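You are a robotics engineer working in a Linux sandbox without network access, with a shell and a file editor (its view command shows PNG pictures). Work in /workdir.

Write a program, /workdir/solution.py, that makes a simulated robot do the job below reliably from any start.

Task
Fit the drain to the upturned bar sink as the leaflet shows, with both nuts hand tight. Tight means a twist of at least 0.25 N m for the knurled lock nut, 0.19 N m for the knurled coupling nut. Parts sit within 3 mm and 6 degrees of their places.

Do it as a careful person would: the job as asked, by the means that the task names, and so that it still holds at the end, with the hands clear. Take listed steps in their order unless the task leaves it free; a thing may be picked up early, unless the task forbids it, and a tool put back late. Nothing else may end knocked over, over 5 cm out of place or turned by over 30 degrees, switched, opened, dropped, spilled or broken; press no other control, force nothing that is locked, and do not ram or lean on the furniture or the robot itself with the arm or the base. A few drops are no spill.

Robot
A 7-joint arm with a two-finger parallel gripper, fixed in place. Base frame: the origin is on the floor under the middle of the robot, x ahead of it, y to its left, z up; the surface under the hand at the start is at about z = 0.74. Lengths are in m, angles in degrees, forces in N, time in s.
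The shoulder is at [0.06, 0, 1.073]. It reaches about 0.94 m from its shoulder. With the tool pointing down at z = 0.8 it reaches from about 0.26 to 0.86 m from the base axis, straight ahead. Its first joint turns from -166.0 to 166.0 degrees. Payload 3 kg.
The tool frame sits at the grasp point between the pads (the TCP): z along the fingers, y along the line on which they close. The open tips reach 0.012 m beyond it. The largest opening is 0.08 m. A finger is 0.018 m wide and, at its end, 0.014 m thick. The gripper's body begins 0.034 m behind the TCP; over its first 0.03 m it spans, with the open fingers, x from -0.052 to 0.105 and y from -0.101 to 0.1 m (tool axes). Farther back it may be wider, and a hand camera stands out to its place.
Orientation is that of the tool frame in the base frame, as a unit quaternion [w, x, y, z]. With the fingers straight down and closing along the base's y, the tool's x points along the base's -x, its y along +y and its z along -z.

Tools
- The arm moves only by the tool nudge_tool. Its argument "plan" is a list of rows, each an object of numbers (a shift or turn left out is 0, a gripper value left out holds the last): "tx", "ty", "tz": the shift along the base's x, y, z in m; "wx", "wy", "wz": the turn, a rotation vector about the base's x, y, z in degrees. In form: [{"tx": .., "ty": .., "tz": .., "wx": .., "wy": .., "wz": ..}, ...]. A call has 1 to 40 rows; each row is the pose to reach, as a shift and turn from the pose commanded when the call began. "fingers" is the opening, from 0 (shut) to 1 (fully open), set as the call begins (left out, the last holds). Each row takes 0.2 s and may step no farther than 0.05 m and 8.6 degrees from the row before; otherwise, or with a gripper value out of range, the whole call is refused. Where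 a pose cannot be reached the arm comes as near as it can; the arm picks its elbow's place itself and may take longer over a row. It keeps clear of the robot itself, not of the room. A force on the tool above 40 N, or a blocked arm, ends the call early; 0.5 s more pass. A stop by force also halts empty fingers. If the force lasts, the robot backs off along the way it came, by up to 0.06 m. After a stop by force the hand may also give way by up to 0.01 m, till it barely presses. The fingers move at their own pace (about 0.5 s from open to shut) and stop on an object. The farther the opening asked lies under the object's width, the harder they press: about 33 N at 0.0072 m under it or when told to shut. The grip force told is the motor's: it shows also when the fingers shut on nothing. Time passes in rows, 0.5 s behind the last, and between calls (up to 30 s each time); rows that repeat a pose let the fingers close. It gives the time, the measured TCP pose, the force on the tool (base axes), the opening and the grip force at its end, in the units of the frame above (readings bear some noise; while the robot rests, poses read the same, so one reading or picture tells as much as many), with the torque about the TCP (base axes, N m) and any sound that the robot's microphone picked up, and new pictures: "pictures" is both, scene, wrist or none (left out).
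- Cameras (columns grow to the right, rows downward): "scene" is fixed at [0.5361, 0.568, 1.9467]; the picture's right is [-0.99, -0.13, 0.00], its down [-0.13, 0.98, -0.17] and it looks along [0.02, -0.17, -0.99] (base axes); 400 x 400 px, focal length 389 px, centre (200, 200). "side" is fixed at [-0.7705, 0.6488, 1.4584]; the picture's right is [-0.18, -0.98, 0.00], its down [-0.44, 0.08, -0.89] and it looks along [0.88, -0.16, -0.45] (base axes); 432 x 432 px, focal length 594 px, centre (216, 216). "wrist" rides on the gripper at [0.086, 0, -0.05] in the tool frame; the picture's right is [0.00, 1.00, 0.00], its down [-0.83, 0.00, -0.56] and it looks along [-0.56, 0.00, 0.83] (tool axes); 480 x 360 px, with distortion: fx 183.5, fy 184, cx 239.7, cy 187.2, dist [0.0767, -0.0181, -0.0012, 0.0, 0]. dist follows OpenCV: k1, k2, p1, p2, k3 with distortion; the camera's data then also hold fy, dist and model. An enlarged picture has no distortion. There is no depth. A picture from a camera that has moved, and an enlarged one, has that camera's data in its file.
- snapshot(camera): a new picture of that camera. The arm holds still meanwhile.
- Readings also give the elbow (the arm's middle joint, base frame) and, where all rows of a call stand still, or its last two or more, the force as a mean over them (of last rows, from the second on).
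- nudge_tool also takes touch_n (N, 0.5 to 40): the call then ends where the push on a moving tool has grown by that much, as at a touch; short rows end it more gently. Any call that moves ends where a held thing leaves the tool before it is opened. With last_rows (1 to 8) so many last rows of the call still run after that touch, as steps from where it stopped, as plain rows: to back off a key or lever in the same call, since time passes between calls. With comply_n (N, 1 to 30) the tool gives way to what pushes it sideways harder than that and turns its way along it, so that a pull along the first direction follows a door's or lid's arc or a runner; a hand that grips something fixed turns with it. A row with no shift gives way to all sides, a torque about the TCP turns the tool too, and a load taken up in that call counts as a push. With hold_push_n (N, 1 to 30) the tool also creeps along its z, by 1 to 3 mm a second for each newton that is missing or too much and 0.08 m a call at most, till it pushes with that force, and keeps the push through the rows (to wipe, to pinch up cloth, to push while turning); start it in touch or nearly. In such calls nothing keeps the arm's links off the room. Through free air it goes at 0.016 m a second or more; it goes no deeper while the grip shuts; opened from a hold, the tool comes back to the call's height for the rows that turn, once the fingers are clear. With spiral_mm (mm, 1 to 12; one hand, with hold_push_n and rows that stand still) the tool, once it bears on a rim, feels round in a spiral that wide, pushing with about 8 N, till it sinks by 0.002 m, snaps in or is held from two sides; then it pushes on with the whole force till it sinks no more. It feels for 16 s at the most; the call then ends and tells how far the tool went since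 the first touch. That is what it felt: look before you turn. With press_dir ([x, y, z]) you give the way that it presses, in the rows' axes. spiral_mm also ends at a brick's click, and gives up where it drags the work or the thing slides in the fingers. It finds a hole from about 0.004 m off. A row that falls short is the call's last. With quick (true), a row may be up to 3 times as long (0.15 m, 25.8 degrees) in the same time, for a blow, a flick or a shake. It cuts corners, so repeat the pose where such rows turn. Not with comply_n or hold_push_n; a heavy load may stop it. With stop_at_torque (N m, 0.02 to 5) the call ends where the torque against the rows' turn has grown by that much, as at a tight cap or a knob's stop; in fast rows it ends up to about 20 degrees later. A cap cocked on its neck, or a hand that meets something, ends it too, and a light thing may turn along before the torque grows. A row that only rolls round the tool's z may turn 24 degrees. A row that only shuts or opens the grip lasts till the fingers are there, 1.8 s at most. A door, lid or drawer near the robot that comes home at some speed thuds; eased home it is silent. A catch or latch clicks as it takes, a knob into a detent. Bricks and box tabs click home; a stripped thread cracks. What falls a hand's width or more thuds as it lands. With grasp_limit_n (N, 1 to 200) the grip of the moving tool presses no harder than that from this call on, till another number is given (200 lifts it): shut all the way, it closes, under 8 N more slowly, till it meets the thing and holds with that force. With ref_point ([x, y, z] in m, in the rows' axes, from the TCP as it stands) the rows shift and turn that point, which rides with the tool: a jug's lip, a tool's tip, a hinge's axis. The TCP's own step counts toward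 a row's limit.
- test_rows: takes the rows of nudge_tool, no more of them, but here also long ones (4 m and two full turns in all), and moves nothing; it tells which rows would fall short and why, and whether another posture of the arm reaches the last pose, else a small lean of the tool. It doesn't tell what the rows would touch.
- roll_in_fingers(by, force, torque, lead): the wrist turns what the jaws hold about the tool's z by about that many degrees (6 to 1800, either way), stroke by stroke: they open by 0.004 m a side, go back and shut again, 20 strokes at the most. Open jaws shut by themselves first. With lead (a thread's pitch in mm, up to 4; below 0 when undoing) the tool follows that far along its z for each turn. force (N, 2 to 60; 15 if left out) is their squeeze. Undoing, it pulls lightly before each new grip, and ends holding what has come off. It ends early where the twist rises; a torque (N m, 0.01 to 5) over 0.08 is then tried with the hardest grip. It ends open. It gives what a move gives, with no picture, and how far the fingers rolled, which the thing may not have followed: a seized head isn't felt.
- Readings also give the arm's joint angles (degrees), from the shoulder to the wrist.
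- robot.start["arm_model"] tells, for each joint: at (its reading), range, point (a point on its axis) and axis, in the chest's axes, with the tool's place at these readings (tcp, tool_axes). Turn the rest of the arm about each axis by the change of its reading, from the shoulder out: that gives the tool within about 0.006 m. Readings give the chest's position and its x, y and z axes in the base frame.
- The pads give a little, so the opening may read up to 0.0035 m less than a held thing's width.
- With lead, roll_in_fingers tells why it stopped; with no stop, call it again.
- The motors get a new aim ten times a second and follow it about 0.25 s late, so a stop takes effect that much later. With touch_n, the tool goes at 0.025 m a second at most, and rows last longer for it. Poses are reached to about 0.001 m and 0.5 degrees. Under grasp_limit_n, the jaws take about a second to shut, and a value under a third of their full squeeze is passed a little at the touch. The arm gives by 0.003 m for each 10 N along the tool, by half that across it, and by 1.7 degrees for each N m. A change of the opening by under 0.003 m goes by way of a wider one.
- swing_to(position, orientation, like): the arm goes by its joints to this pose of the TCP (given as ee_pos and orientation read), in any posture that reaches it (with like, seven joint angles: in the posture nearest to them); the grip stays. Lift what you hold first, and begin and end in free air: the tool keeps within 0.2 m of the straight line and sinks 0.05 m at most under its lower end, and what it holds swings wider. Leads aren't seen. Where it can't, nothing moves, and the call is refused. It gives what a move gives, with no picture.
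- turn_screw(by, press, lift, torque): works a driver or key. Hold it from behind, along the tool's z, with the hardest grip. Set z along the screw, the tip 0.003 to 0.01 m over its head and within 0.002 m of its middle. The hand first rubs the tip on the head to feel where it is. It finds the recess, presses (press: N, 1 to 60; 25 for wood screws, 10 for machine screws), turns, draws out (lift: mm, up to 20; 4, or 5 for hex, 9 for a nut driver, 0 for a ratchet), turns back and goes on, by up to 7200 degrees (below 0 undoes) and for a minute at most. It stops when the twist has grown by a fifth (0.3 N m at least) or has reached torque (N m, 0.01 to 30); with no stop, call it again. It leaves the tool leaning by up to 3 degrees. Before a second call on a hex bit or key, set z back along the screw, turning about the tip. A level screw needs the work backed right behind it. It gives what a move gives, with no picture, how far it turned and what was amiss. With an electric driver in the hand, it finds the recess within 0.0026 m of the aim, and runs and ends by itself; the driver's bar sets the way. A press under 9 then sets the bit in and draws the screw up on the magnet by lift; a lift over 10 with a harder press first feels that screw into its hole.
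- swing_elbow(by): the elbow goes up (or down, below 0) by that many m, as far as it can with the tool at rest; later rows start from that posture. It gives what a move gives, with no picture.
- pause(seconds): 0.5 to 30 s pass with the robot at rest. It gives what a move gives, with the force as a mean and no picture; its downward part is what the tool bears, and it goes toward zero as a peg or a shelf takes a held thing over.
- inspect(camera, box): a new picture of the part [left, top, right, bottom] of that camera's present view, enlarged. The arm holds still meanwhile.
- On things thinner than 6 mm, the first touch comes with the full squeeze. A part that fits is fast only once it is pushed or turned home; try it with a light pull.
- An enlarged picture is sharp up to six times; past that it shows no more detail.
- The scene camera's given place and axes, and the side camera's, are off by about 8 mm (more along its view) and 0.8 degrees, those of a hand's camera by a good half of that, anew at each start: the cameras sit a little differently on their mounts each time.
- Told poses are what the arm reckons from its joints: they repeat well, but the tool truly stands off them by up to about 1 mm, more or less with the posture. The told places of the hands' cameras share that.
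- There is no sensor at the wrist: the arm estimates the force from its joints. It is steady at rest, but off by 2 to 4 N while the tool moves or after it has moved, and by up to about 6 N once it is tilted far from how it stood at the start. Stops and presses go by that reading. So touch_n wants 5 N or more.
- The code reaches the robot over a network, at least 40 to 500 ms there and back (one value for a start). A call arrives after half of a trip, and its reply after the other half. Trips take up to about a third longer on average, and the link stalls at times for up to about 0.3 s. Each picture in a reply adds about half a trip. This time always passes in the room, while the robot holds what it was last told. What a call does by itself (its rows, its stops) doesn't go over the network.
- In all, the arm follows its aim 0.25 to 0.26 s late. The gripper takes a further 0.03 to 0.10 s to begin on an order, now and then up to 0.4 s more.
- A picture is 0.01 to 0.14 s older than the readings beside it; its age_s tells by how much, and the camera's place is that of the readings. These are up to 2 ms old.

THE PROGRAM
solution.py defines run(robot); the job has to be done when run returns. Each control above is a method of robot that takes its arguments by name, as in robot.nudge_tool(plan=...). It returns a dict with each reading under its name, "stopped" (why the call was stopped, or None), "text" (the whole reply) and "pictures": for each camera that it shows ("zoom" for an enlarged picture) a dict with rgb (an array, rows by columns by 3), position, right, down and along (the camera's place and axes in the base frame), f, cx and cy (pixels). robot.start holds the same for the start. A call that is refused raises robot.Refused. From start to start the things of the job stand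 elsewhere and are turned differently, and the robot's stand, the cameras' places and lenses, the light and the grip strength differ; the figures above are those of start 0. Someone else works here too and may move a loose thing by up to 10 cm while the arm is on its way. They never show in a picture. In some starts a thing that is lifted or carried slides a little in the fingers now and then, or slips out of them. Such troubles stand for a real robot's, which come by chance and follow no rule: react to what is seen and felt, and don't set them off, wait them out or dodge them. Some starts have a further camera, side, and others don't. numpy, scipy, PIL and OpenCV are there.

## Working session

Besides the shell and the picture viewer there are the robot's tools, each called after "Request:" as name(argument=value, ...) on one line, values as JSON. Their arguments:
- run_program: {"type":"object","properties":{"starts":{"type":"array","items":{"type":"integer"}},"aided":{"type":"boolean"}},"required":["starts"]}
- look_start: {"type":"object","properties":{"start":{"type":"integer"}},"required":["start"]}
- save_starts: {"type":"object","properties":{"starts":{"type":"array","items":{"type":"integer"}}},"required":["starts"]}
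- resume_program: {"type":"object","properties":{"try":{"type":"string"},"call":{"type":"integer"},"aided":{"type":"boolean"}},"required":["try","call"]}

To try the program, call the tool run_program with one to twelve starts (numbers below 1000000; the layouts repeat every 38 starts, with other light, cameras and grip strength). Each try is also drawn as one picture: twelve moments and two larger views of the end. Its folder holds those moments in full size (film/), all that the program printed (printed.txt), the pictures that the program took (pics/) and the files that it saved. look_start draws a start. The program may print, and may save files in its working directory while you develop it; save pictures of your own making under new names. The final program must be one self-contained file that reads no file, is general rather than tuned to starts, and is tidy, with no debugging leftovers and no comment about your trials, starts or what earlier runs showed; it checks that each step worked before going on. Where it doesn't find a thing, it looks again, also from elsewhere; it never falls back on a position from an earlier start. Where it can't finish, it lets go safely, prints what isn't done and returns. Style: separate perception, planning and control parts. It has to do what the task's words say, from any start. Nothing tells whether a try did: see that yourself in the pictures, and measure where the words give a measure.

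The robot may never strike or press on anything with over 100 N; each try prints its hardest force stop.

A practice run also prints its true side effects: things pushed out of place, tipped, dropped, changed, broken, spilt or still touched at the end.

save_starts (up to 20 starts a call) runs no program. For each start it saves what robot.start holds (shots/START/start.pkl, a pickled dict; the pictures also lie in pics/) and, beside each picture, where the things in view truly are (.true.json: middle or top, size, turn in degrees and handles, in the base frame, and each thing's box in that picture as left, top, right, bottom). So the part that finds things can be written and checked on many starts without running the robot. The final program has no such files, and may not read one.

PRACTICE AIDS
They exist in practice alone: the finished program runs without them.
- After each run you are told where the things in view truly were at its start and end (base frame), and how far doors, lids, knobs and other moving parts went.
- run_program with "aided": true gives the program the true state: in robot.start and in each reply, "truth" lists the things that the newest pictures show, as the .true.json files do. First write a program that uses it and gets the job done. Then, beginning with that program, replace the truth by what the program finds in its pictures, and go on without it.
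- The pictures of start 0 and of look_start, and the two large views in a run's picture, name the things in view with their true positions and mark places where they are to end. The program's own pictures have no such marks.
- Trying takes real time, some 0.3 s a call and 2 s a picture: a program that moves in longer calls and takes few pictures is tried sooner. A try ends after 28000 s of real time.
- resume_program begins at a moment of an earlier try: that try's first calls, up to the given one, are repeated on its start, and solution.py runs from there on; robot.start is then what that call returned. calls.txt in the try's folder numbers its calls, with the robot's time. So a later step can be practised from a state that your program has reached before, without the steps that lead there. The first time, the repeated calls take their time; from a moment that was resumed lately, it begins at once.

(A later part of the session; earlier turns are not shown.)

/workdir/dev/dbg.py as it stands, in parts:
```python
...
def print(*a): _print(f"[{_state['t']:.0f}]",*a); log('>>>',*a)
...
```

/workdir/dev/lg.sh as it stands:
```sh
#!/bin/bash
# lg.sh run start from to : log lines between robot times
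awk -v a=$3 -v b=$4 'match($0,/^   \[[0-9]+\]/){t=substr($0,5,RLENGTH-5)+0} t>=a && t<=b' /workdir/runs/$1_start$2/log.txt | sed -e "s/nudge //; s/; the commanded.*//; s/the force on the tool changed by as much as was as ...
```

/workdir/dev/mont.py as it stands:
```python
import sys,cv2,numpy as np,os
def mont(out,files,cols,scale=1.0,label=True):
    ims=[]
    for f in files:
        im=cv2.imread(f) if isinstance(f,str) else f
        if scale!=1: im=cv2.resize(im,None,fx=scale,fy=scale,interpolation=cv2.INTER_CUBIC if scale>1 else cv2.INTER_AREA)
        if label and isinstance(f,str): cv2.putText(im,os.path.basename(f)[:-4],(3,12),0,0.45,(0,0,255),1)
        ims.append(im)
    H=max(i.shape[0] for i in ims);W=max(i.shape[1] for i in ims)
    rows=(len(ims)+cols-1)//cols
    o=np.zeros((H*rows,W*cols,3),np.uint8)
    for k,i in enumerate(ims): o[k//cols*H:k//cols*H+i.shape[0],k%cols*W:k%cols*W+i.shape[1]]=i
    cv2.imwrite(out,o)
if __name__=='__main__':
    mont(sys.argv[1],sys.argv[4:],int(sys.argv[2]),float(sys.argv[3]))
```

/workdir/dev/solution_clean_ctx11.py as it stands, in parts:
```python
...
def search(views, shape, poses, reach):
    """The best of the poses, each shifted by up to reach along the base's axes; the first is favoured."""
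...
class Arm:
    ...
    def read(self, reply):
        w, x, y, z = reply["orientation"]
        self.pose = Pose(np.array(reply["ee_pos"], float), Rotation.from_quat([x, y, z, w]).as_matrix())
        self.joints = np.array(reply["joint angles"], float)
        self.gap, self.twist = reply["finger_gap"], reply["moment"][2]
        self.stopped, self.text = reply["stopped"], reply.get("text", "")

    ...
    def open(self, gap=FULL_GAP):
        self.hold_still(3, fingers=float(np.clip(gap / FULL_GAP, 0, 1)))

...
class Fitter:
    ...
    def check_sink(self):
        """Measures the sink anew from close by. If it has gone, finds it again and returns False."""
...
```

Request:
run_program(starts=[159,160,161,162,163,164,165,166,167,168,169,170])

```text
start 159: the program ran to its end; ended at 1020 s after 548 calls; force stops 0; side effects: none; picture: runs/056_start159/film.png
truly, at the start (base frame, m): rubber gasket middle [0.131, 0.583, 0.759], turned -45.0 degrees; fibre friction ring middle [0.067, 0.675, 0.758], turned -45.0 degrees; pressure ring middle [0.146, 0.812, 0.753], turned 92.0 degrees; flanged washer middle [0.634, 0.159, 0.758], turned 95.0 degrees; chrome tailpiece middle [0.619, 0.413, 0.794], turned 33.0 degrees; knurled lock nut middle [0.257, 0.778, 0.755], turned 138.0 degrees; knurled coupling nut middle [0.491, 0.136, 0.757], turned 162.0 degrees; bar sink middle [0.357, 0.456, 0.828], turned -45.0 degrees; drain job board middle [0.35, 0.449, 0.749], turned -45.0 degrees
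truly, at the end (base frame, m): rubber gasket middle [0.354, 0.456, 0.861], turned -74.0 degrees; fibre friction ring middle [0.354, 0.455, 0.863], turned -54.0 degrees; pressure ring middle [0.354, 0.455, 0.869], turned 71.0 degrees; flanged washer middle [0.354, 0.455, 0.908], turned 135.0 degrees; chrome tailpiece middle [0.354, 0.455, 0.954], turned 50.0 degrees; knurled lock nut middle [0.354, 0.455, 0.88], turned 97.0 degrees; knurled coupling nut middle [0.354, 0.455, 0.907], turned 11.0 degrees; bar sink middle [0.354, 0.455, 0.828], turned -49.0 degrees; drain job board middle [0.35, 0.449, 0.749], turned -45.0 degrees
The rubber gasket is in its place.
The fibre friction ring is in its place.
The pressure ring: it slipped out of the fingers.
The pressure ring: it is not where it seemed to be.
The pressure ring is in its place.
The knurled lock nut is in its place.
The knurled lock nut is tight: it took 0.82 N m.
The flanged washer is in its place.
The chrome tailpiece is in its place.
The knurled coupling nut: it slipped out of the fingers.
The knurled coupling nut is in its place.
The knurled coupling nut is tight: it took 0.74 N m.

start 160: the program ran to its end; ended at 902 s after 495 calls; force stops 0; side effects: none; picture: runs/056_start160/film.png
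truly, at the start (base frame, m): rubber gasket middle [0.131, 0.513, 0.759], turned -45.0 degrees; fibre friction ring middle [0.067, 0.605, 0.758], turned -45.0 degrees; pressure ring middle [0.183, 0.709, 0.753], turned -39.0 degrees; flanged washer middle [0.447, 0.202, 0.758], turned 111.0 degrees; chrome tailpiece middle [0.641, 0.3, 0.794], turned 169.0 degrees; knurled lock nut middle [0.309, 0.654, 0.755], turned -6.0 degrees; knurled coupling nut middle [0.499, 0.253, 0.757], turned 26.0 degrees; bar sink middle [0.357, 0.385, 0.828], turned -45.0 degrees
truly, at the end (base frame, m): rubber gasket middle [0.354, 0.385, 0.861], turned -76.0 degrees; fibre friction ring middle [0.356, 0.385, 0.863], turned -57.0 degrees; pressure ring middle [0.356, 0.385, 0.869], turned -74.0 degrees; flanged washer middle [0.355, 0.385, 0.908], turned 90.0 degrees; chrome tailpiece middle [0.355, 0.385, 0.954], turned -167.0 degrees; knurled lock nut middle [0.355, 0.385, 0.88], turned -42.0 degrees; knurled coupling nut middle [0.355, 0.385, 0.907], turned 168.0 degrees; bar sink middle [0.355, 0.385, 0.828], turned -48.0 degrees; drain job board middle [0.35, 0.378, 0.749], turned -45.0 degrees
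The rubber gasket is in its place.
The fibre friction ring is in its place.
The pressure ring is in its place.
The knurled lock nut is in its place.
The knurled lock nut is tight: it took 0.62 N m.
The flanged washer is in its place.
The chrome tailpiece is in its place.
The knurled coupling nut is in its place.
The knurled coupling nut is tight: it took 0.80 N m.

start 161: the program ran to its end; ended at 947 s after 480 calls; force stops 0; side effects: none; picture: runs/056_start161/film.png
truly, at the start (base frame, m): rubber gasket middle [0.166, 0.619, 0.759], turned -45.0 degrees; fibre friction ring middle [0.103, 0.711, 0.758], turned -45.0 degrees; pressure ring middle [0.25, 0.85, 0.753], turned 148.0 degrees; flanged washer middle [0.639, 0.233, 0.758], turned -6.0 degrees; chrome tailpiece middle [0.456, 0.291, 0.794], turned 38.0 degrees; knurled lock nut middle [0.144, 0.784, 0.755], turned -173.0 degrees; knurled coupling nut middle [0.654, 0.433, 0.757], turned -46.0 degrees
truly, at the end (base frame, m): rubber gasket middle [0.393, 0.491, 0.861], turned -67.0 degrees; fibre friction ring middle [0.393, 0.491, 0.863], turned -49.0 degrees; pressure ring middle [0.391, 0.491, 0.869], turned -27.0 degrees; flanged washer middle [0.392, 0.491, 0.908], turned 28.0 degrees; chrome tailpiece middle [0.392, 0.491, 0.954], turned 43.0 degrees; knurled lock nut middle [0.392, 0.491, 0.88], turned 142.0 degrees; knurled coupling nut middle [0.392, 0.491, 0.907], turned 154.0 degrees; bar sink middle [0.392, 0.491, 0.828], turned -45.0 degrees; drain job board middle [0.385, 0.484, 0.749], turned -45.0 degrees
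The rubber gasket is in its place.
The fibre friction ring is in its place.
The pressure ring is in its place.
The knurled lock nut is in its place.
The knurled lock nut is tight: it took 0.72 N m.
The flanged washer is in its place.
The chrome tailpiece is in its place.
The knurled coupling nut is in its place.
The knurled coupling nut is tight: it took 0.72 N m.

start 162: the program ran to its end; ended at 910 s after 478 calls; force stops 0; side effects: none; picture: runs/056_start162/film.png
truly, at the start (base frame, m): rubber gasket middle [0.131, 0.513, 0.759], turned -45.0 degrees; fibre friction ring middle [0.067, 0.605, 0.758], turned -45.0 degrees; pressure ring middle [0.255, 0.719, 0.752], turned -50.0 degrees; flanged washer middle [0.527, 0.059, 0.758], turned 151.0 degrees; chrome tailpiece middle [0.547, 0.189, 0.794], turned 144.0 degrees; knurled lock nut middle [0.139, 0.658, 0.755], turned -19.0 degrees; knurled coupling nut middle [0.381, 0.136, 0.757], turned -100.0 degrees
truly, at the end (base frame, m): rubber gasket middle [0.356, 0.384, 0.861], turned -74.0 degrees; fibre friction ring middle [0.357, 0.383, 0.863], turned -55.0 degrees; pressure ring middle [0.356, 0.384, 0.869], turned -61.0 degrees; flanged washer middle [0.357, 0.384, 0.908], turned -164.0 degrees; chrome tailpiece middle [0.357, 0.384, 0.954], turned 174.0 degrees; knurled lock nut middle [0.357, 0.384, 0.88], turned -53.0 degrees; knurled coupling nut middle [0.357, 0.384, 0.907], turned 108.0 degrees; bar sink middle [0.357, 0.384, 0.828], turned -46.0 degrees; drain job board middle [0.35, 0.378, 0.749], turned -45.0 degrees
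The rubber gasket is in its place.
The fibre friction ring is in its place.
The pressure ring is in its place.
The knurled lock nut is in its place.
The knurled lock nut is tight: it took 0.59 N m.
The flanged washer is in its place.
The chrome tailpiece is in its place.
The knurled coupling nut is in its place.
The knurled coupling nut is tight: it took 0.59 N m.

start 163: the program ran to its end; ended at 955 s after 467 calls; force stops 0; side effects: none; picture: runs/056_start163/film.png
truly, at the start (base frame, m): rubber gasket middle [0.06, 0.583, 0.759], turned -45.0 degrees; fibre friction ring middle [-0.004, 0.675, 0.758], turned -45.0 degrees; pressure ring middle [0.187, 0.776, 0.753], turned 38.0 degrees; flanged washer middle [0.42, 0.348, 0.758], turned 135.0 degrees; chrome tailpiece middle [0.482, 0.262, 0.794], turned -54.0 degrees; knurled lock nut middle [0.113, 0.7, 0.755], turned -113.0 degrees; knurled coupling nut middle [0.556, 0.203, 0.757], turned 73.0 degrees; bar sink middle [0.286, 0.456, 0.828], turned -45.0 degrees; drain job board middle [0.279, 0.449, 0.749], turned -45.0 degrees
truly, at the end (base frame, m): rubber gasket middle [0.285, 0.455, 0.861], turned -71.0 degrees; fibre friction ring middle [0.285, 0.456, 0.863], turned -51.0 degrees; pressure ring middle [0.286, 0.455, 0.869], turned 14.0 degrees; flanged washer middle [0.285, 0.455, 0.908], turned 81.0 degrees; chrome tailpiece middle [0.285, 0.456, 0.954], turned -23.0 degrees; knurled lock nut middle [0.285, 0.455, 0.88], turned -153.0 degrees; knurled coupling nut middle [0.285, 0.455, 0.907], turned -66.0 degrees; bar sink middle [0.285, 0.455, 0.828], turned -46.0 degrees; drain job board middle [0.279, 0.449, 0.749], turned -45.0 degrees
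The rubber gasket is in its place.
The fibre friction ring is in its place.
The pressure ring is in its place.
The knurled lock nut is in its place.
The knurled lock nut is tight: it took 0.77 N m.
The flanged washer is in its place.
The chrome tailpiece is in its place.
The knurled coupling nut is in its place.
The knurled coupling nut is tight: it took 0.67 N m.

start 164: the program ran to its end; ended at 1094 s after 539 calls; force stops 0; side effects: none; picture: runs/056_start164/film.png
truly, at the start (base frame, m): rubber gasket middle [0.166, 0.619, 0.759], turned -45.0 degrees; fibre friction ring middle [0.103, 0.711, 0.758], turned -45.0 degrees; pressure ring middle [0.267, 0.75, 0.753], turned -91.0 degrees; flanged washer middle [0.516, 0.325, 0.758], turned 177.0 degrees; chrome tailpiece middle [0.551, 0.172, 0.794], turned -144.0 degrees; knurled lock nut middle [0.187, 0.817, 0.755], turned 123.0 degrees; knurled coupling nut middle [0.616, 0.267, 0.757], turned 61.0 degrees; bar sink middle [0.392, 0.491, 0.828], turned -45.0 degrees; drain job board middle [0.385, 0.484, 0.749], turned -45.0 degrees
truly, at the end (base frame, m): rubber gasket middle [0.39, 0.489, 0.861], turned -67.0 degrees; fibre friction ring middle [0.39, 0.49, 0.863], turned -50.0 degrees; pressure ring middle [0.39, 0.49, 0.869], turned 5.0 degrees; chrome tailpiece middle [0.39, 0.49, 0.954], turned -108.0 degrees; knurled lock nut middle [0.389, 0.49, 0.88], turned 84.0 degrees; knurled coupling nut middle [0.389, 0.49, 0.907], turned -89.0 degrees; bar sink middle [0.389, 0.49, 0.828], turned -47.0 degrees; drain job board middle [0.385, 0.484, 0.749], turned -45.0 degrees
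The rubber gasket is in its place.
The fibre friction ring is in its place.
The pressure ring: it slipped out of the fingers.
The pressure ring: it slipped out of the fingers.
The pressure ring is in its place.
The knurled lock nut is in its place.
The knurled lock nut is tight: it took 0.46 N m.
The flanged washer is in its place.
The chrome tailpiece is in its place.
The knurled coupling nut is in its place.
The knurled coupling nut is tight: it took 0.47 N m.

start 165: the program ran to its end; ended at 925 s after 494 calls; force stops 0; side effects: none; picture: runs/056_start165/film.png
truly, at the start (base frame, m): rubber gasket middle [0.131, 0.513, 0.759], turned -45.0 degrees; fibre friction ring middle [0.067, 0.605, 0.758], turned -45.0 degrees; pressure ring middle [0.021, 0.505, 0.753], turned -31.0 degrees; flanged washer middle [0.65, 0.204, 0.758], turned 169.0 degrees; chrome tailpiece middle [0.584, 0.109, 0.794], turned -12.0 degrees; knurled lock nut middle [0.338, 0.638, 0.754], turned 15.0 degrees; knurled coupling nut middle [0.402, 0.167, 0.757], turned 74.0 degrees; bar sink middle [0.357, 0.385, 0.828], turned -45.0 degrees; drain job board middle [0.35, 0.378, 0.749], turned -45.0 degrees
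truly, at the end (base frame, m): rubber gasket middle [0.356, 0.386, 0.861], turned -81.0 degrees; fibre friction ring middle [0.357, 0.385, 0.863], turned -56.0 degrees; pressure ring middle [0.357, 0.386, 0.869], turned -77.0 degrees; chrome tailpiece middle [0.357, 0.385, 0.954], turned 28.0 degrees; knurled lock nut middle [0.357, 0.385, 0.88], turned 5.0 degrees; knurled coupling nut middle [0.357, 0.385, 0.907], turned -96.0 degrees; bar sink middle [0.357, 0.385, 0.828], turned -46.0 degrees; drain job board middle [0.35, 0.378, 0.749], turned -45.0 degrees
The rubber gasket is in its place.
The fibre friction ring is in its place.
The pressure ring is in its place.
The knurled lock nut is in its place.
The knurled lock nut is tight: it took 0.54 N m.
The flanged washer is in its place.
The chrome tailpiece is in its place.
The knurled coupling nut is in its place.
The knurled coupling nut is tight: it took 0.51 N m.

start 166: the program ran to its end; ended at 947 s after 486 calls; force stops 0; side effects: none; picture: runs/056_start166/film.png
truly, at the start (base frame, m): rubber gasket middle [0.131, 0.513, 0.759], turned -45.0 degrees; fibre friction ring middle [0.067, 0.605, 0.758], turned -45.0 degrees; pressure ring middle [0.214, 0.543, 0.753], turned 57.0 degrees; flanged washer middle [0.531, 0.161, 0.758], turned -137.0 degrees; chrome tailpiece middle [0.598, 0.062, 0.794], turned -136.0 degrees; knurled lock nut middle [0.139, 0.735, 0.755], turned 19.0 degrees; knurled coupling nut middle [0.532, 0.267, 0.757], turned 22.0 degrees; bar sink middle [0.357, 0.385, 0.828], turned -45.0 degrees; drain job board middle [0.35, 0.378, 0.749], turned -45.0 degrees
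truly, at the end (base frame, m): rubber gasket middle [0.348, 0.392, 0.861], turned -79.0 degrees; fibre friction ring middle [0.348, 0.392, 0.863], turned -62.0 degrees; pressure ring middle [0.349, 0.392, 0.869], turned 130.0 degrees; flanged washer middle [0.348, 0.392, 0.908], turned -122.0 degrees; chrome tailpiece middle [0.348, 0.392, 0.954], turned -93.0 degrees; knurled lock nut middle [0.348, 0.392, 0.88], turned -65.0 degrees; knurled coupling nut middle [0.348, 0.392, 0.907], turned 177.0 degrees; bar sink middle [0.348, 0.392, 0.828], turned -53.0 degrees; drain job board middle [0.35, 0.379, 0.749], turned -45.0 degrees
The rubber gasket is in its place.
The fibre friction ring is in its place.
The pressure ring is in its place.
The knurled lock nut is in its place.
The knurled lock nut is tight: it took 0.69 N m.
The flanged washer is in its place.
The chrome tailpiece is in its place.
The knurled coupling nut is in its place.
The knurled coupling nut is tight: it took 0.77 N m.

start 167: the program ran to its end; ended at 1062 s after 490 calls; force stops 0; side effects: none; picture: runs/056_start167/film.png
truly, at the start (base frame, m): rubber gasket middle [0.202, 0.654, 0.759], turned -45.0 degrees; fibre friction ring middle [0.138, 0.746, 0.758], turned -45.0 degrees; pressure ring middle [0.312, 0.756, 0.753], turned 149.0 degrees; flanged washer middle [0.73, 0.265, 0.758], turned -62.0 degrees; chrome tailpiece middle [0.465, 0.262, 0.794], turned 127.0 degrees; knurled lock nut middle [0.216, 0.847, 0.755], turned -163.0 degrees; knurled coupling nut middle [0.597, 0.236, 0.757], turned -64.0 degrees
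truly, at the end (base frame, m): rubber gasket middle [0.426, 0.527, 0.861], turned -69.0 degrees; fibre friction ring middle [0.426, 0.526, 0.863], turned -64.0 degrees; pressure ring middle [0.427, 0.526, 0.869], turned 125.0 degrees; flanged washer middle [0.426, 0.526, 0.908], turned -41.0 degrees; chrome tailpiece middle [0.427, 0.526, 0.954], turned 148.0 degrees; knurled lock nut middle [0.426, 0.526, 0.88], turned 26.0 degrees; knurled coupling nut middle [0.426, 0.526, 0.907], turned 146.0 degrees; bar sink middle [0.426, 0.526, 0.828], turned -47.0 degrees; drain job board middle [0.421, 0.52, 0.749], turned -45.0 degrees
The rubber gasket is in its place.
The fibre friction ring is in its place.
The pressure ring is in its place.
The knurled lock nut is in its place.
The knurled lock nut is tight: it took 0.63 N m.
The flanged washer: it is not where it seemed to be.
The flanged washer is in its place.
The chrome tailpiece is in its place.
The knurled coupling nut is in its place.
The knurled coupling nut is tight: it took 0.87 N m.

start 168: the program ran to its end; ended at 881 s after 487 calls; force stops 0; side effects: none; picture: runs/056_start168/film.png
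truly, at the start (base frame, m): rubber gasket middle [0.166, 0.548, 0.759], turned -45.0 degrees; fibre friction ring middle [0.103, 0.64, 0.758], turned -45.0 degrees; pressure ring middle [0.28, 0.591, 0.753], turned 110.0 degrees; flanged washer middle [0.453, 0.218, 0.758], turned -165.0 degrees; chrome tailpiece middle [0.643, 0.223, 0.794], turned 100.0 degrees; knurled lock nut middle [0.221, 0.739, 0.755], turned 86.0 degrees; knurled coupling nut middle [0.692, 0.167, 0.757], turned 51.0 degrees; bar sink middle [0.392, 0.421, 0.828], turned -45.0 degrees; drain job board middle [0.385, 0.414, 0.749], turned -45.0 degrees
truly, at the end (base frame, m): rubber gasket middle [0.387, 0.428, 0.861], turned -73.0 degrees; fibre friction ring middle [0.387, 0.427, 0.863], turned -56.0 degrees; pressure ring middle [0.387, 0.427, 0.869], turned -170.0 degrees; flanged washer middle [0.387, 0.428, 0.908], turned -159.0 degrees; chrome tailpiece middle [0.387, 0.428, 0.954], turned 130.0 degrees; knurled lock nut middle [0.387, 0.428, 0.88], turned 38.0 degrees; knurled coupling nut middle [0.387, 0.428, 0.907], turned -92.0 degrees; bar sink middle [0.387, 0.428, 0.828], turned -49.0 degrees; drain job board middle [0.385, 0.414, 0.749], turned -45.0 degrees
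The rubber gasket is in its place.
The fibre friction ring is in its place.
The pressure ring is in its place.
The knurled lock nut is in its place.
The knurled lock nut is tight: it took 0.75 N m.
The flanged washer is in its place.
The chrome tailpiece is in its place.
The knurled coupling nut is in its place.
The knurled coupling nut is tight: it took 0.81 N m.

start 169: the program ran to its end; ended at 1105 s after 509 calls; force stops 0; side effects: none; picture: runs/056_start169/film.png
truly, at the start (base frame, m): rubber gasket middle [0.237, 0.619, 0.759], turned -45.0 degrees; fibre friction ring middle [0.173, 0.711, 0.758], turned -45.0 degrees; pressure ring middle [0.272, 0.689, 0.753], turned -137.0 degrees; flanged washer middle [0.779, 0.267, 0.758], turned -119.0 degrees; chrome tailpiece middle [0.717, 0.39, 0.794], turned 160.0 degrees; knurled lock nut middle [0.283, 0.803, 0.755], turned -66.0 degrees; knurled coupling nut middle [0.759, 0.166, 0.757], turned 146.0 degrees; bar sink middle [0.463, 0.491, 0.828], turned -45.0 degrees; drain job board middle [0.456, 0.484, 0.749], turned -45.0 degrees
truly, at the end (base frame, m): rubber gasket middle [0.461, 0.489, 0.861], turned -68.0 degrees; fibre friction ring middle [0.46, 0.49, 0.863], turned -65.0 degrees; pressure ring middle [0.461, 0.49, 0.869], turned -164.0 degrees; flanged washer middle [0.46, 0.489, 0.908], turned -92.0 degrees; chrome tailpiece middle [0.46, 0.489, 0.954], turned 179.0 degrees; knurled lock nut middle [0.46, 0.49, 0.88], turned -109.0 degrees; knurled coupling nut middle [0.46, 0.49, 0.907], turned 5.0 degrees; bar sink middle [0.46, 0.49, 0.828], turned -47.0 degrees; drain job board middle [0.456, 0.484, 0.749], turned -45.0 degrees
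The rubber gasket is in its place.
The fibre friction ring is in its place.
The pressure ring is in its place.
The knurled lock nut: it is not where it seemed to be.
The knurled lock nut is in its place.
The knurled lock nut is tight: it took 0.63 N m.
The flanged washer is in its place.
The chrome tailpiece is in its place.
The knurled coupling nut is in its place.
The knurled coupling nut is tight: it took 0.83 N m.

start 170: the program ran to its end; ended at 909 s after 489 calls; force stops 1, the hardest at 40 N; side effects: none; picture: runs/056_start170/film.png
truly, at the start (base frame, m): rubber gasket middle [0.095, 0.548, 0.759], turned -45.0 degrees; fibre friction ring middle [0.032, 0.64, 0.758], turned -45.0 degrees; pressure ring middle [0.197, 0.645, 0.753], turned -60.0 degrees; flanged washer middle [0.545, 0.255, 0.758], turned -43.0 degrees; chrome tailpiece middle [0.608, 0.308, 0.794], turned 106.0 degrees; knurled lock nut middle [0.229, 0.731, 0.755], turned -25.0 degrees; knurled coupling nut middle [0.6, 0.188, 0.757], turned 62.0 degrees; bar sink middle [0.322, 0.421, 0.828], turned -45.0 degrees; drain job board middle [0.315, 0.414, 0.749], turned -45.0 degrees
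truly, at the end (base frame, m): rubber gasket middle [0.321, 0.418, 0.861], turned -74.0 degrees; fibre friction ring middle [0.32, 0.418, 0.863], turned -54.0 degrees; pressure ring middle [0.32, 0.418, 0.869], turned -85.0 degrees; flanged washer middle [0.32, 0.418, 0.908], turned -12.0 degrees; chrome tailpiece middle [0.32, 0.418, 0.954], turned 135.0 degrees; knurled lock nut middle [0.32, 0.418, 0.88], turned -63.0 degrees; knurled coupling nut middle [0.32, 0.418, 0.907], turned -76.0 degrees; bar sink middle [0.32, 0.418, 0.828], turned -46.0 degrees; drain job board middle [0.314, 0.413, 0.749], turned -45.0 degrees
The rubber gasket is in its place.
The fibre friction ring is in its place.
The pressure ring is in its place.
The knurled lock nut is in its place.
The knurled lock nut is tight: it took 0.73 N m.
The flanged washer is in its place.
The chrome tailpiece is in its place.
The knurled coupling nut is in its place.
The knurled coupling nut is tight: it took 0.53 N m.
```

View /workdir/runs/056_start166/film.png

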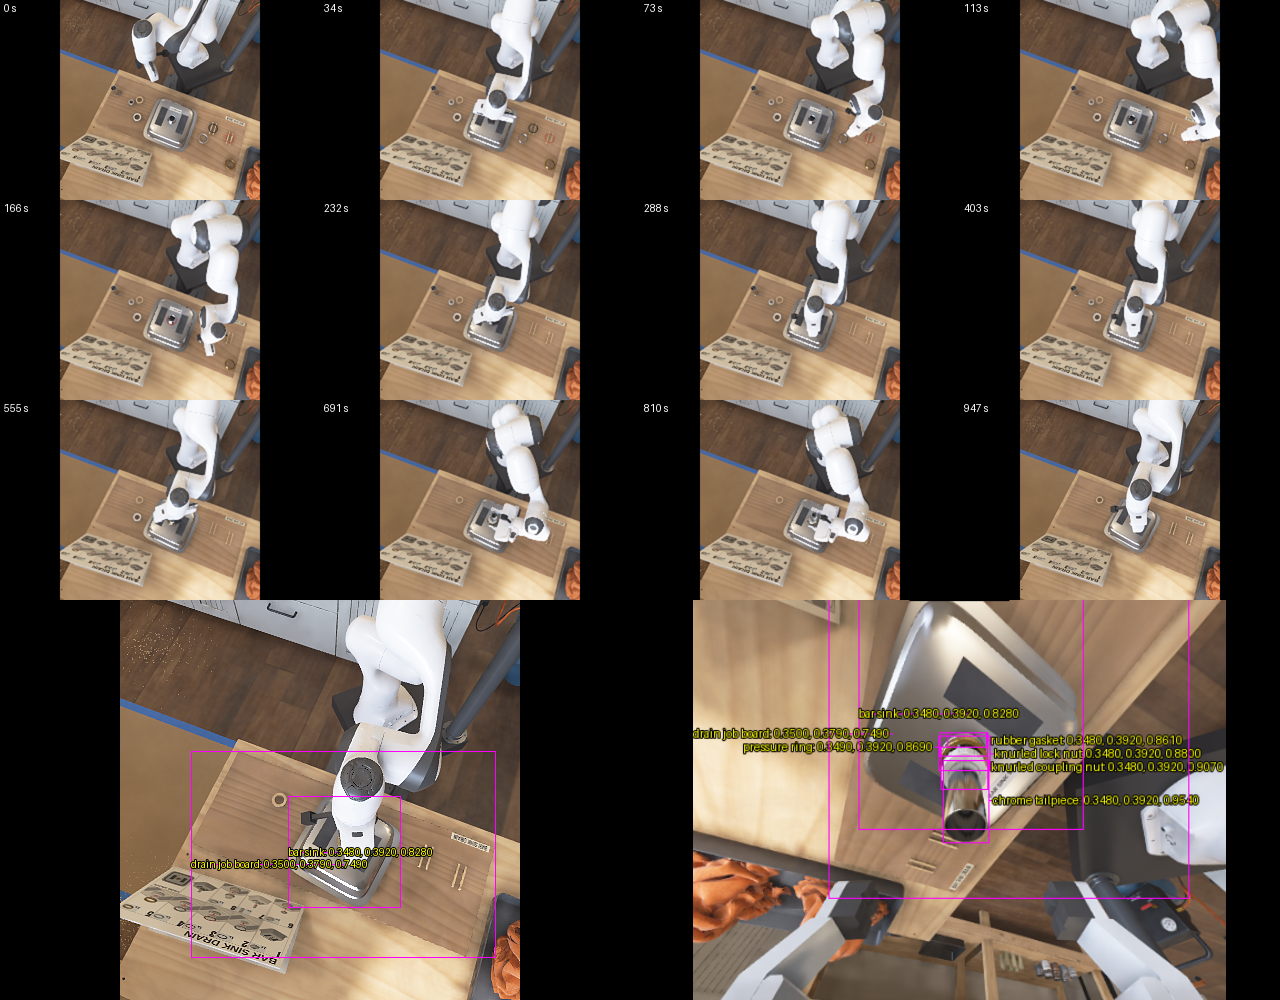

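```bash
cd /workdir && ls runs/056_start170 runs/056_start170/film; ls runs/056_start170/pics | tail -5; grep -n -i "stop\|force" runs/056_start170/calls.txt | head; head -5 runs/056_start170/calls.txt | cut -c1-250
```

```text
runs/056_start170:
calls.txt
film
film.png
pics
printed.txt
solution.py

runs/056_start170/film:
00_0s.png
01_32s.png
02_55s.png
03_99s.png
04_153s.png
05_218s.png
06_281s.png
07_404s.png
08_558s.png
09_729s.png
10_811s.png
11_909s.png
519_zoom.png
539_zoom.json
539_zoom.png
540_zoom.json
540_zoom.png
1 0.1 s snapshot
2 0.2 s snapshot
3 0.4 s snapshot
4 9.7 s nudge_tool
5 9.8 s inspect
```

```bash
cd /workdir && cat > dev/t41.py <<'E'
import re,glob,sys,numpy as np
num=lambda s:np.array([float(x) for x in s.split()])
for d in sorted(sum([glob.glob(f'runs/{r}_start*') for r in sys.argv[1:]],[])):
    L=open(d+'/log.txt').read().split('\n'); sink=None; marks=[]; tw=[]
    for l in L:
        m=re.search(r'examine_sink.*|check_sink.*bar sink fit (\S+).*p\[([^\]]*)\]',l)
        m=re.search(r'check_sink.*bar sink fit (\S+).* p\[([^\]]*)\]',l)
        if m and float(m.group(1))>.4:
            sink=num(m.group(2))
            if not marks: marks.append(sink)
        m=re.search(r'TWIST (\S+)',l)
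        if m: tw.append(m.group(1))
        if '>>>' in l and ('nut is' in l): marks.append(sink); tw.append('|')
    print(d[-3:],' '.join(f"{np.linalg.norm((b-a)[:2]):5.1f}" for a,b in zip(marks,marks[1:])),' '.join(tw))
E
python3 dev/t41.py 052 053 054 055
python3 dev/mont.py /tmp/m164.png 2 1 runs/056_start164/film/11_*.png $(ls runs/056_start164/pics/*zoom.png | sort -t/ -k4 -n | tail -1) $(ls runs/056_start170/pics/*zoom.png | sort -t/ -k4 -n | tail -1) runs/056_start170/film/11_*.png; awk '{d=$2-p; p=$2; print}' runs/056_start170/calls.txt | wc -l
```

```text
101   1.1   0.6   0.8   0.4 | 0.73 0.79 | | -0.08 0.57 0.43 |
112   1.2   0.5   0.7   4.8 | 0.10 0.85 0.64 | | 0.86 1.00 |
113   0.2   1.4   0.2   1.8 | 0.77 0.71 | | 0.90 1.24 |
114   0.4   0.4   0.2   0.8 | -0.12 0.73 0.55 | | 0.63 0.80 |
115   0.2   1.0   0.7   3.2 | 1.03 0.78 | | 1.07 0.73 |
116   0.7   0.4   0.6   1.8 | 0.60 0.60 | | 0.80 0.84 |
117   0.8   0.4   0.9   1.2 | 0.68 0.74 | | 0.24 0.69 0.95 |
118   0.9   0.4   0.5   2.6 | 0.52 0.41 | | 0.72 0.79 |
119   0.5   2.1   0.6   5.3 | 0.76 0.80 | | 0.82 0.73 |
120   1.4   0.7   0.7   2.5 | 0.89 0.66 | | 0.80 0.70 |
121   0.3   1.0   0.6   4.4 | 0.70 0.71 | | 0.80 0.77 |
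122   0.1   1.1   0.6   1.2 | 0.45 0.64 | | 0.83 0.51 |
123   0.6   0.9   0.7   2.8 | 0.86 0.79 | | 0.97 0.85 |
124   0.7   0.8   0.6   3.8 | 0.94 0.86 | | 0.60 0.75 |
125   0.0   1.0   0.7   1.8 | 0.55 0.46 | | 0.69 0.42 |
126   0.4   1.6   0.4   1.6 | 0.46 0.47 | | 0.18 0.70 0.82 |
127   0.8   5.2   0.5   2.1 | 0.21 0.76 0.82 | | 0.69 0.46 |
128   0.2   0.4   0.4   3.5 | 0.70 0.66 | | 0.14 0.74 0.57 |
129   0.0   0.9   0.4   2.2 | 0.53 0.48 | | 0.52 0.42 |
130   0.8   0.7   0.8   4.0 | 0.87 0.77 | | 0.19 1.10 0.97 |
131   0.4   1.8   0.7   2.5 | 0.85 0.82 | | 0.97 0.93 |
132   0.5   0.0   0.4   1.5 | 0.64 0.86 | | 0.69 0.75 |
133   0.9   0.2   0.9   2.1 | 0.21 0.72 0.60 | | 0.81 0.89 |
134   0.1   0.2   0.7   1.8 | 0.72 0.81 | | 0.04 0.98 1.00 |
135   0.9   1.3   0.8   1.1 | 0.71 0.64 | | 0.10 0.66 0.46 |
136   0.3   0.8   0.7   2.1 | 0.46 0.57 | | 0.58 0.60 |
137   0.5   0.1   0.3   2.1 | 0.67 0.65 | | 0.47 0.82 |
138   0.9   0.8   0.6   3.9 | 0.79 0.69 | | 1.06 1.03 |
139   0.4   1.0   0.6   0.7 | 0.60 0.59 | | 0.69 0.59 |
140   0.4   0.4   0.5   3.1 | 1.17 0.68 | | 1.16 1.01 |
141   0.7   9.5   0.4   2.6 | 0.69 0.61 | | 0.85 0.74 |
142   1.3   0.1   0.6   1.4 | 0.18 0.78 0.65 | | 0.84 0.56 |
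143   0.6   0.4 | 0.53 0.52 |
144   0.4   2.6   0.8   1.9 | 0.97 0.90 | | 0.74 0.55 |
145   0.4   1.7   0.8   2.0 | 0.20 0.97 0.93 | | 0.97 0.64 |
146   0.3   0.7   0.9   1.3 | 0.06 0.70 0.56 | | 0.76 0.71 |
147   0.8   0.6   0.8   1.4 | 0.07 0.48 0.42 | | 0.57 0.54 |
148   0.8   0.4   1.3   2.4 | 0.08 0.79 0.61 | | -0.02 0.54 0.62 |
149   0.4   1.4   0.8   1.6 | 0.74 0.63 | | 0.74 0.75 |
150   0.4   1.2   0.4   2.2 | 1.12 0.82 | | 0.80 0.94 |
151   0.4   0.5   0.6   1.9 | 0.56 0.50 | | 0.80 0.80 |
152   0.7   1.7   0.3   2.5 | -0.02 0.68 0.66 | | 0.26 0.82 0.85 |
153   0.8   0.5   0.8   1.7 | 0.72 0.70 | | 0.67 0.95 |
154   0.3   1.0   0.4   2.5 | 0.67 0.57 | | 1.03 1.04 |
155   0.7   0.3   0.9   0.8 | 0.06 0.71 0.76 | | -0.14 0.79 0.65 |
156   0.9   0.2   0.8   4.2 | 0.20 0.97 0.82 | | 0.90 0.96 |
157   0.5  12.9   0.6   2.6 | 0.05 0.52 0.97 | | 0.00 0.55 0.56 |
158   0.7   0.8   1.1   1.4 | 0.95 0.78 | | 0.57 0.63 |
489
```

View /tmp/m164.png

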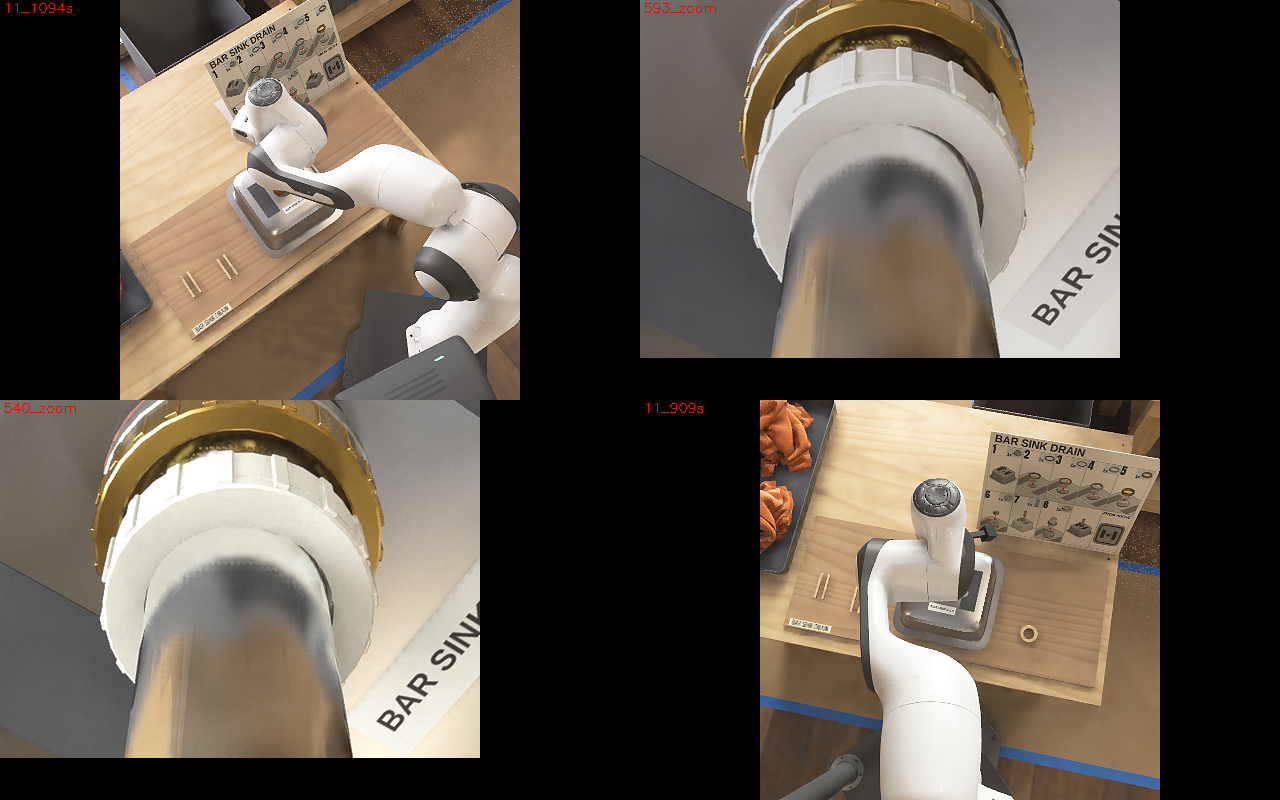

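```bash
cd /workdir && bash dev/lg.sh 054 141 0 2000 200 | awk '/lock nut is in its place/{f=1} /lock nut is tight/{f=0} f' | tail -75
```

```text
  #49 turn_home 0.1s scale 5.4: knurled lock nut fit 0.69 col 1.00 p[391.1 420.5 885.2] tilt 0.0
   [301] n3  p[391.4 420.4 893.4] F[-0.2  0.4 -0.7] Mz-0.12 g69.4/0.1
   [304] n8 {fingers: 0.0, N: 15.0} p[391.5 420.6 893.5] F[-1.3  1.3 -1.2] Mz-0.11 g56.7/13.3
   [310] n29  p[391.8 420.5 892.3] F[ 1.2 -0.4  2.7] Mz0.12 g56.7/13.2
   [312] n3 {fingers: 0.863} p[391.9 420.5 891.3] F[ 0.1  3.  -0.1] Mz0.06 g68.6/0.0
   [318] n30  p[391.5 420.5 891.2] F[0.  0.6 0.3] Mz0.13 g68.6/0.0
  #50 turn_home 0.2s scale 5.4: knurled lock nut fit 0.70 col 1.00 p[390.6 420.4 884.3] tilt 0.2
   [319] n3  p[391.4 420.5 891.4] F[-0.2  1.9  2.4] Mz0.11 g68.6/0.1
   [322] n8 {fingers: 0.0, N: 15.0} p[391.4 420.5 891.4] F[0.5 2.  2. ] Mz0.14 g56.6/13.7
   [328] n29  p[391.6 420.2 890.5] F[0.8 4.6 1.2] Mz0.02 g56.6/13.1
   [330] n3 {fingers: 0.863} p[391.5 419.3 890.7] F[0.1 1.2 0.4] Mz0.01 g68.6/0.0
   [336] n30  p[391.8 420.2 890.7] F[-1.   0.5 -0.6] Mz0.02 g68.6/0.0
  #51 turn_home 0.1s scale 5.4: knurled lock nut fit 0.66 col 1.00 p[390.6 420.8 883.6] tilt 0.1
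   [338] n3  p[391.6 420.1 891.4] F[ 0.5  1.7 -0.8] Mz-0.11 g68.6/0.0
   [340] n8 {fingers: 0.0, N: 15.0} p[391.5 420.2 891.4] F[-0.1  1.2 -1.6] Mz0.01 g56.2/13.7
   [347] n29  p[391.5 420.2 890.2] F[1.5 0.3 1.1] Mz0.05 g56.2/13.8
   [348] n3 {fingers: 0.863} p[391.4 420.2 890.3] F[ 0.6 -0.3  1.5] Mz0.03 g69.2/0.1
   [355] n30  p[391.6 420.1 889.8] F[-0.9 -1.1  1.2] Mz0.06 g69.2/0.0
  #52 turn_home 0.1s scale 5.4: knurled lock nut fit 0.67 col 1.00 p[390.8 420.5 882.6] tilt 0.1
   [356] n3  p[391.6 420.  890.3] F[0.6 0.1 0. ] Mz-0.01 g69.2/0.1
   [359] n8 {fingers: 0.0, N: 15.0} p[391.6 420.1 890.3] F[-0.3  2.   2.1] Mz-0.09 g55.1/13.3
   [365] n29  p[391.6 420.1 889.5] F[-0.4  2.   0.5] Mz0.09 g54.9/15.9
   [367] n3 {fingers: 0.863} p[391.6 420.1 889.5] F[1.  1.9 0.8] Mz0.05 g68.9/0.1
   [373] n30  p[391.9 420.2 889. ] F[-0.3  0.2  2.1] Mz0.09 g68.9/0.2
  #53 turn_home 0.1s scale 5.5: knurled lock nut fit 0.65 col 1.00 p[391.1 420.4 881.7] tilt 0.1
   [375] n3  p[391.6 420.3 888.8] F[0.2 0.3 0.8] Mz0.13 g68.9/0.0
   [377] n8 {fingers: 0.0, N: 15.0} p[391.6 420.1 888.9] F[0.6 0.  1.1] Mz0.1 g55.8/13.3
   [384] n29  p[391.3 420.3 887.9] F[-2.1  1.7  0.8] Mz0.25 g55.6/12.8
   [385] n3 {fingers: 0.863} p[391.3 420.3 887.9] F[-1.7  0.4 -0.8] Mz0.18 g68.6/0.1
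   [392] n30  p[391.4 419.8 888.4] F[-0.5  1.5  1. ] Mz0.04 g68.6/0.0
  #54 turn_home 0.1s scale 5.5: knurled lock nut fit 0.62 col 1.00 p[391.8 420.  881.1] tilt 0.7
   [393] n3  p[391.4 419.8 888.4] F[0.8 0.2 1. ] Mz0.05 g68.6/0.0
   [396] n8 {fingers: 0.0, N: 15.0} p[391.5 420.  888.4] F[1.7 2.8 0.3] Mz0.22 g56.4/13.6
   [402] n26  p[390.9 419.9 887.5] F[-0.8 -0.6  1.1] Mz0.35 g55.5/16.4
   [403] n3 {fingers: 0.863} p[390.9 419.9 887.5] F[ 0.1 -0.5  1.1] Mz-0.04 g68.5/0.0
   [408] n21  p[391.  420.4 887.6] F[0.6 1.5 0.7] Mz0.1 g68.5/0.1
   [410] n8 {fingers: 0.0, N: 33.0} p[390.9 420.  887.5] F[-2.5 -3.1  1.2] Mz0.03 g56.0/26.8
   [411] n2  p[390.8 420.  887.6] F[-2.  -3.2  1.1] Mz0.0 g55.4/24.9
   [412] n2  p[390.9 419.9 887.6] F[-0.1 -1.2  0. ] Mz0.17 g54.9/23.1
   [413] n2  p[390.7 420.  887.6] F[-0.9  1.3  1.1] Mz0.67 g54.9/23.5
   [414] n2  p[390.7 419.9 887.6] F[1.4 0.5 1.8] Mz0.63 g55.6/25.8
   [415] n2  p[391.1 419.6 887.6] F[-1.9 -3.5  1.3] Mz0.66 g56.2/27.6
   [416] n2  p[391.5 419.2 887.5] F[-0.4 -1.7  1. ] Mz0.52 g56.6/27.2
   [417] n2  p[391.4 419.2 887.5] F[-1.6 -5.1  0.2] Mz0.42 g56.6/27.0
   [418] n2  p[391.4 419.1 887.4] F[-1.2 -0.8  0.9] Mz0.41 g56.3/27.2
   [419] n2  p[391.5 418.9 887.4] F[-3.  -2.7  4.3] Mz0.25 g55.8/26.5
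   [420] n2  p[391.  419.6 887.3] F[-1.9 -0.8  2.1] Mz-0.13 g55.0/24.4
   [421] n3 {fingers: 0.863} p[391.4 420.5 887.9] F[0.2 0.7 0.7] Mz-0.04 g69.0/0.0
   [422] n1  p[391.4 420.5 887.9] F[0.3 0.6 0.8] Mz-0.03 g69.0/0.2
   [423] n1  p[391.4 420.5 888. ] F[-0.2  0.8  1. ] Mz-0.05 g69.0/0.0
  try_twist 19.5s TWIST 0.69 yaw []
   [426] n12  p[391.  420.3 888.1] F[-0.7  0.2  0.9] Mz0.02 g69.0/0.1
  #55 turn_home 0.1s scale 5.5: knurled lock nut fit 0.63 col 1.00 p[391.3 419.9 880.9] tilt 0.7
   [427] n3  p[390.9 420.2 888.9] F[1.6 0.3 1. ] Mz-0.2 g69.0/0.0
   [429] n8 {fingers: 0.0, N: 33.0} p[390.7 420.  888.9] F[0.  3.3 0.6] Mz0.14 g56.4/26.6
   [430] n2  p[391.1 419.8 888.8] F[ 0.1 -3.4  3.9] Mz0.17 g56.2/26.0
   [431] n2  p[392.1 419.3 888.4] F[-1.6 -4.9  2.3] Mz0.09 g55.5/24.7
   [432] n2  p[392.1 419.1 888.3] F[ 0.6 -3.2  1.7] Mz0.3 g54.9/22.6
   [433] n2  p[393.2 418.3 888.3] F[ 3.6 -7.   4. ] Mz0.79 g55.3/23.8
   [434] n2  p[392.9 417.7 888.4] F[ 4.4 -3.1  1.8] Mz0.35 g55.6/25.5
   [435] n2  p[392.6 417.8 888.3] F[ 3.3 -8.  -0.3] Mz0.51 g56.2/26.5
   [436] n2  p[392.6 417.5 888.2] F[ 0.7 -6.7  0.7] Mz0.66 g56.4/26.7
   [437] n2  p[392.6 416.8 888.1] F[ 1.6 -6.   0.5] Mz0.47 g55.9/26.1
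   [438] n2  p[392.2 416.5 888.1] F[ 0.8 -9.1  3.8] Mz0.42 g55.3/24.0
   [439] n2  p[391.9 416.7 887.9] F[-0.6 -7.5  4.9] Mz0.33 g54.9/22.6
   [440] n3 {fingers: 0.863} p[391.9 416.6 887.9] F[-0.9  1.   1. ] Mz0.06 g68.8/0.2
   [441] n1  p[391.9 416.6 887.9] F[-0.8  1.   0.6] Mz0.06 g68.8/0.0
   [442] n1  p[391.9 416.6 887.9] F[-0.6  1.6  1.2] Mz0.02 g68.8/0.0
  try_twist 24.6s TWIST 0.61 yaw []
   [444] n7  p[391.7 420.6 953. ] F[ 0.4  0.  -0.1] Mz-0.21 g68.8/0.1
   [445] n3  p[391.7 420.2 941.8] F[1.1 1.  2.1] Mz-0.07 g68.8/0.0
   [446] n3 {fingers: 1.0} p[391.6 420.1 941.9] F[0.5 1.4 2.4] Mz-0.02 g79.8/0.0
  #56 check_sink 0.1s scale 3.2: bar sink fit 0.39 col 1.00 p[386.4 427.7 907.9] tilt 0.0
  #57 check_sink 0.2s scale 3.1: bar sink fit 0.68 col 1.00 p[386.1 428.4 907.3] tilt 0.0
  #58 look_at_seat 0.1s scale 5.5: knurled lock nut fit 0.76 col 1.00 p[386.4 427.9 880.8] tilt 0.8
```

```bash
cd /workdir && cat > dev/t42.py <<'E'
import re,glob,sys,numpy as np
num=lambda s:np.array([float(x) for x in s.split()])
rows=[]
for d in sorted(sum([glob.glob(f'runs/{r}_start*') for r in sys.argv[1:]],[])):
    L=open(d+'/log.txt').read().split('\n'); sink=None; last=None; out=[]; lock=True
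    for i,l in enumerate(L):
        m=re.search(r'check_sink.*bar sink fit (\S+).* p\[([^\]]*)\]',l)
        if m and float(m.group(1))>.4: sink=num(m.group(2))
        if 'lock nut is in its' in l: last=sink
        if 'lock nut is tight' in l:
            rows.append((np.linalg.norm((sink-last)[:2]),d[-3:],out)); break
        m=re.search(r'TWIST (\S+)',l)
        if m:
            B=[x for x in L[i-14:i] if 'Mz' in x]
            P=np.array([num(re.search(r'p\[([^\]]*)\]',x).group(1)) for x in B])
            dev=np.linalg.norm((P[1:11]-P[0])[:,:2],axis=1)
            out.append(' '.join(f"{v*10:2.0f}" for v in dev))
for s,n,o in sorted(rows,key=lambda r:-r[0])[:24]: print(n,f"{s:4.1f}",' | '.join(o))
E
python3 dev/t42.py 052 053 054 055
```

```text
157 12.9  0  0  0  0  0  1  1  1  1  1 |  0  2  2  8  5 11  4  4  8  7 | 14 28 31 33 40 31 35 37 35 33
141  9.5  1  1  2  2  4 10  9 10 13  4 |  4 16 17 30 32 29 31 37 38 35
127  5.2  1  1  3  3  3  3  4  3  3  3 |  0  1  6  5  4  3  3  3  1  5 |  2  5  7  4  7 15 19 18 16 17
144  2.6  2  3  2  2  1  4  3  1  1  6 |  4  4  4  4  6  8  9 20  9 19
119  2.1  0  0  2  1  1  5  4  1  7  1 |  4  2  5  4  1  1  6  1  2  2
131  1.8  1  1  2  3  3  7  4  4  5  6 |  4  5  4  8  5 10  8  6 11 18
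152  1.7  1  1  1  1  2  2  2  3  4  4 |  1  3  2  5  5  2  5  3  3  4 |  3  3  3  3  3  4  3  3  3  4
145  1.7  1  1  1  1  1  1  2  2  2  2 |  0  3  4  5  5  2  3  3  5  5 |  2  2  2  4  6  2  4  2  4  3
126  1.6  2  1  4  9  2  4  7  3  3  5 |  1  1  2  2  2  3  4  4  4  6
113  1.4  2  2  1  3  2  7  2  1  2  3 |  3  3  3  4  4  6  4  1  2  3
149  1.4  3  1  4  5  6  2  2  4  4  3 |  1  3  4  1  0  3  1  3  5  2
135  1.3  1  1  2  2  4  2  4 13 10  9 |  4  1  1  1  4  1  4  8  7  9
150  1.2 11  8  4  2  3  5  2  3  0  6 |  1  3  2  3  8  4  6  7 15 11
122  1.1  4  4  3  2  3  3  4  3  6  4 |  3  1  3  4  4  4  5  4  8  6
139  1.0  4  7  5  4  6  9  6  4  6  6 | 11  9  4  4  4  3  9  6  3  3
115  1.0  1 12 13 10  6  6  8  6  6  5 |  1  2  5  4  8  4  2  5 10  9
125  1.0  4  1  2  1  1  1  5  5  1  2 |  6  6  6  5  8 11  9  9  5  6
154  1.0  2  3  2  7  6  6  4  5  5  4 |  2 11  5  8  9  9  4  5  8  4
121  1.0  2  1  4  6  0  0  1  4  1  0 |  1  3  2  4  3  3  5  1  2  3
129  0.9  4 10  2  8  6  9  7 16  8 11 |  7  6  3 15  3  7 20  5 19  3
123  0.9  0  8  4  5  4 12  6  4  7  9 |  7  1 12  4  2  3  9  2  4  2
136  0.8  1  0  0  4  1  2  3  7  8  9 |  2  4  3  3  6  2  7 13  5  4
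124  0.8  0  7  7  4  2  2  6  3  1  1 |  3  6  7  9  6  1  1  4 11  9
158  0.8  1  1  2  2  4  7  5  3  6  5 |  0  1  2  2  1 12  2  3  7  2
```

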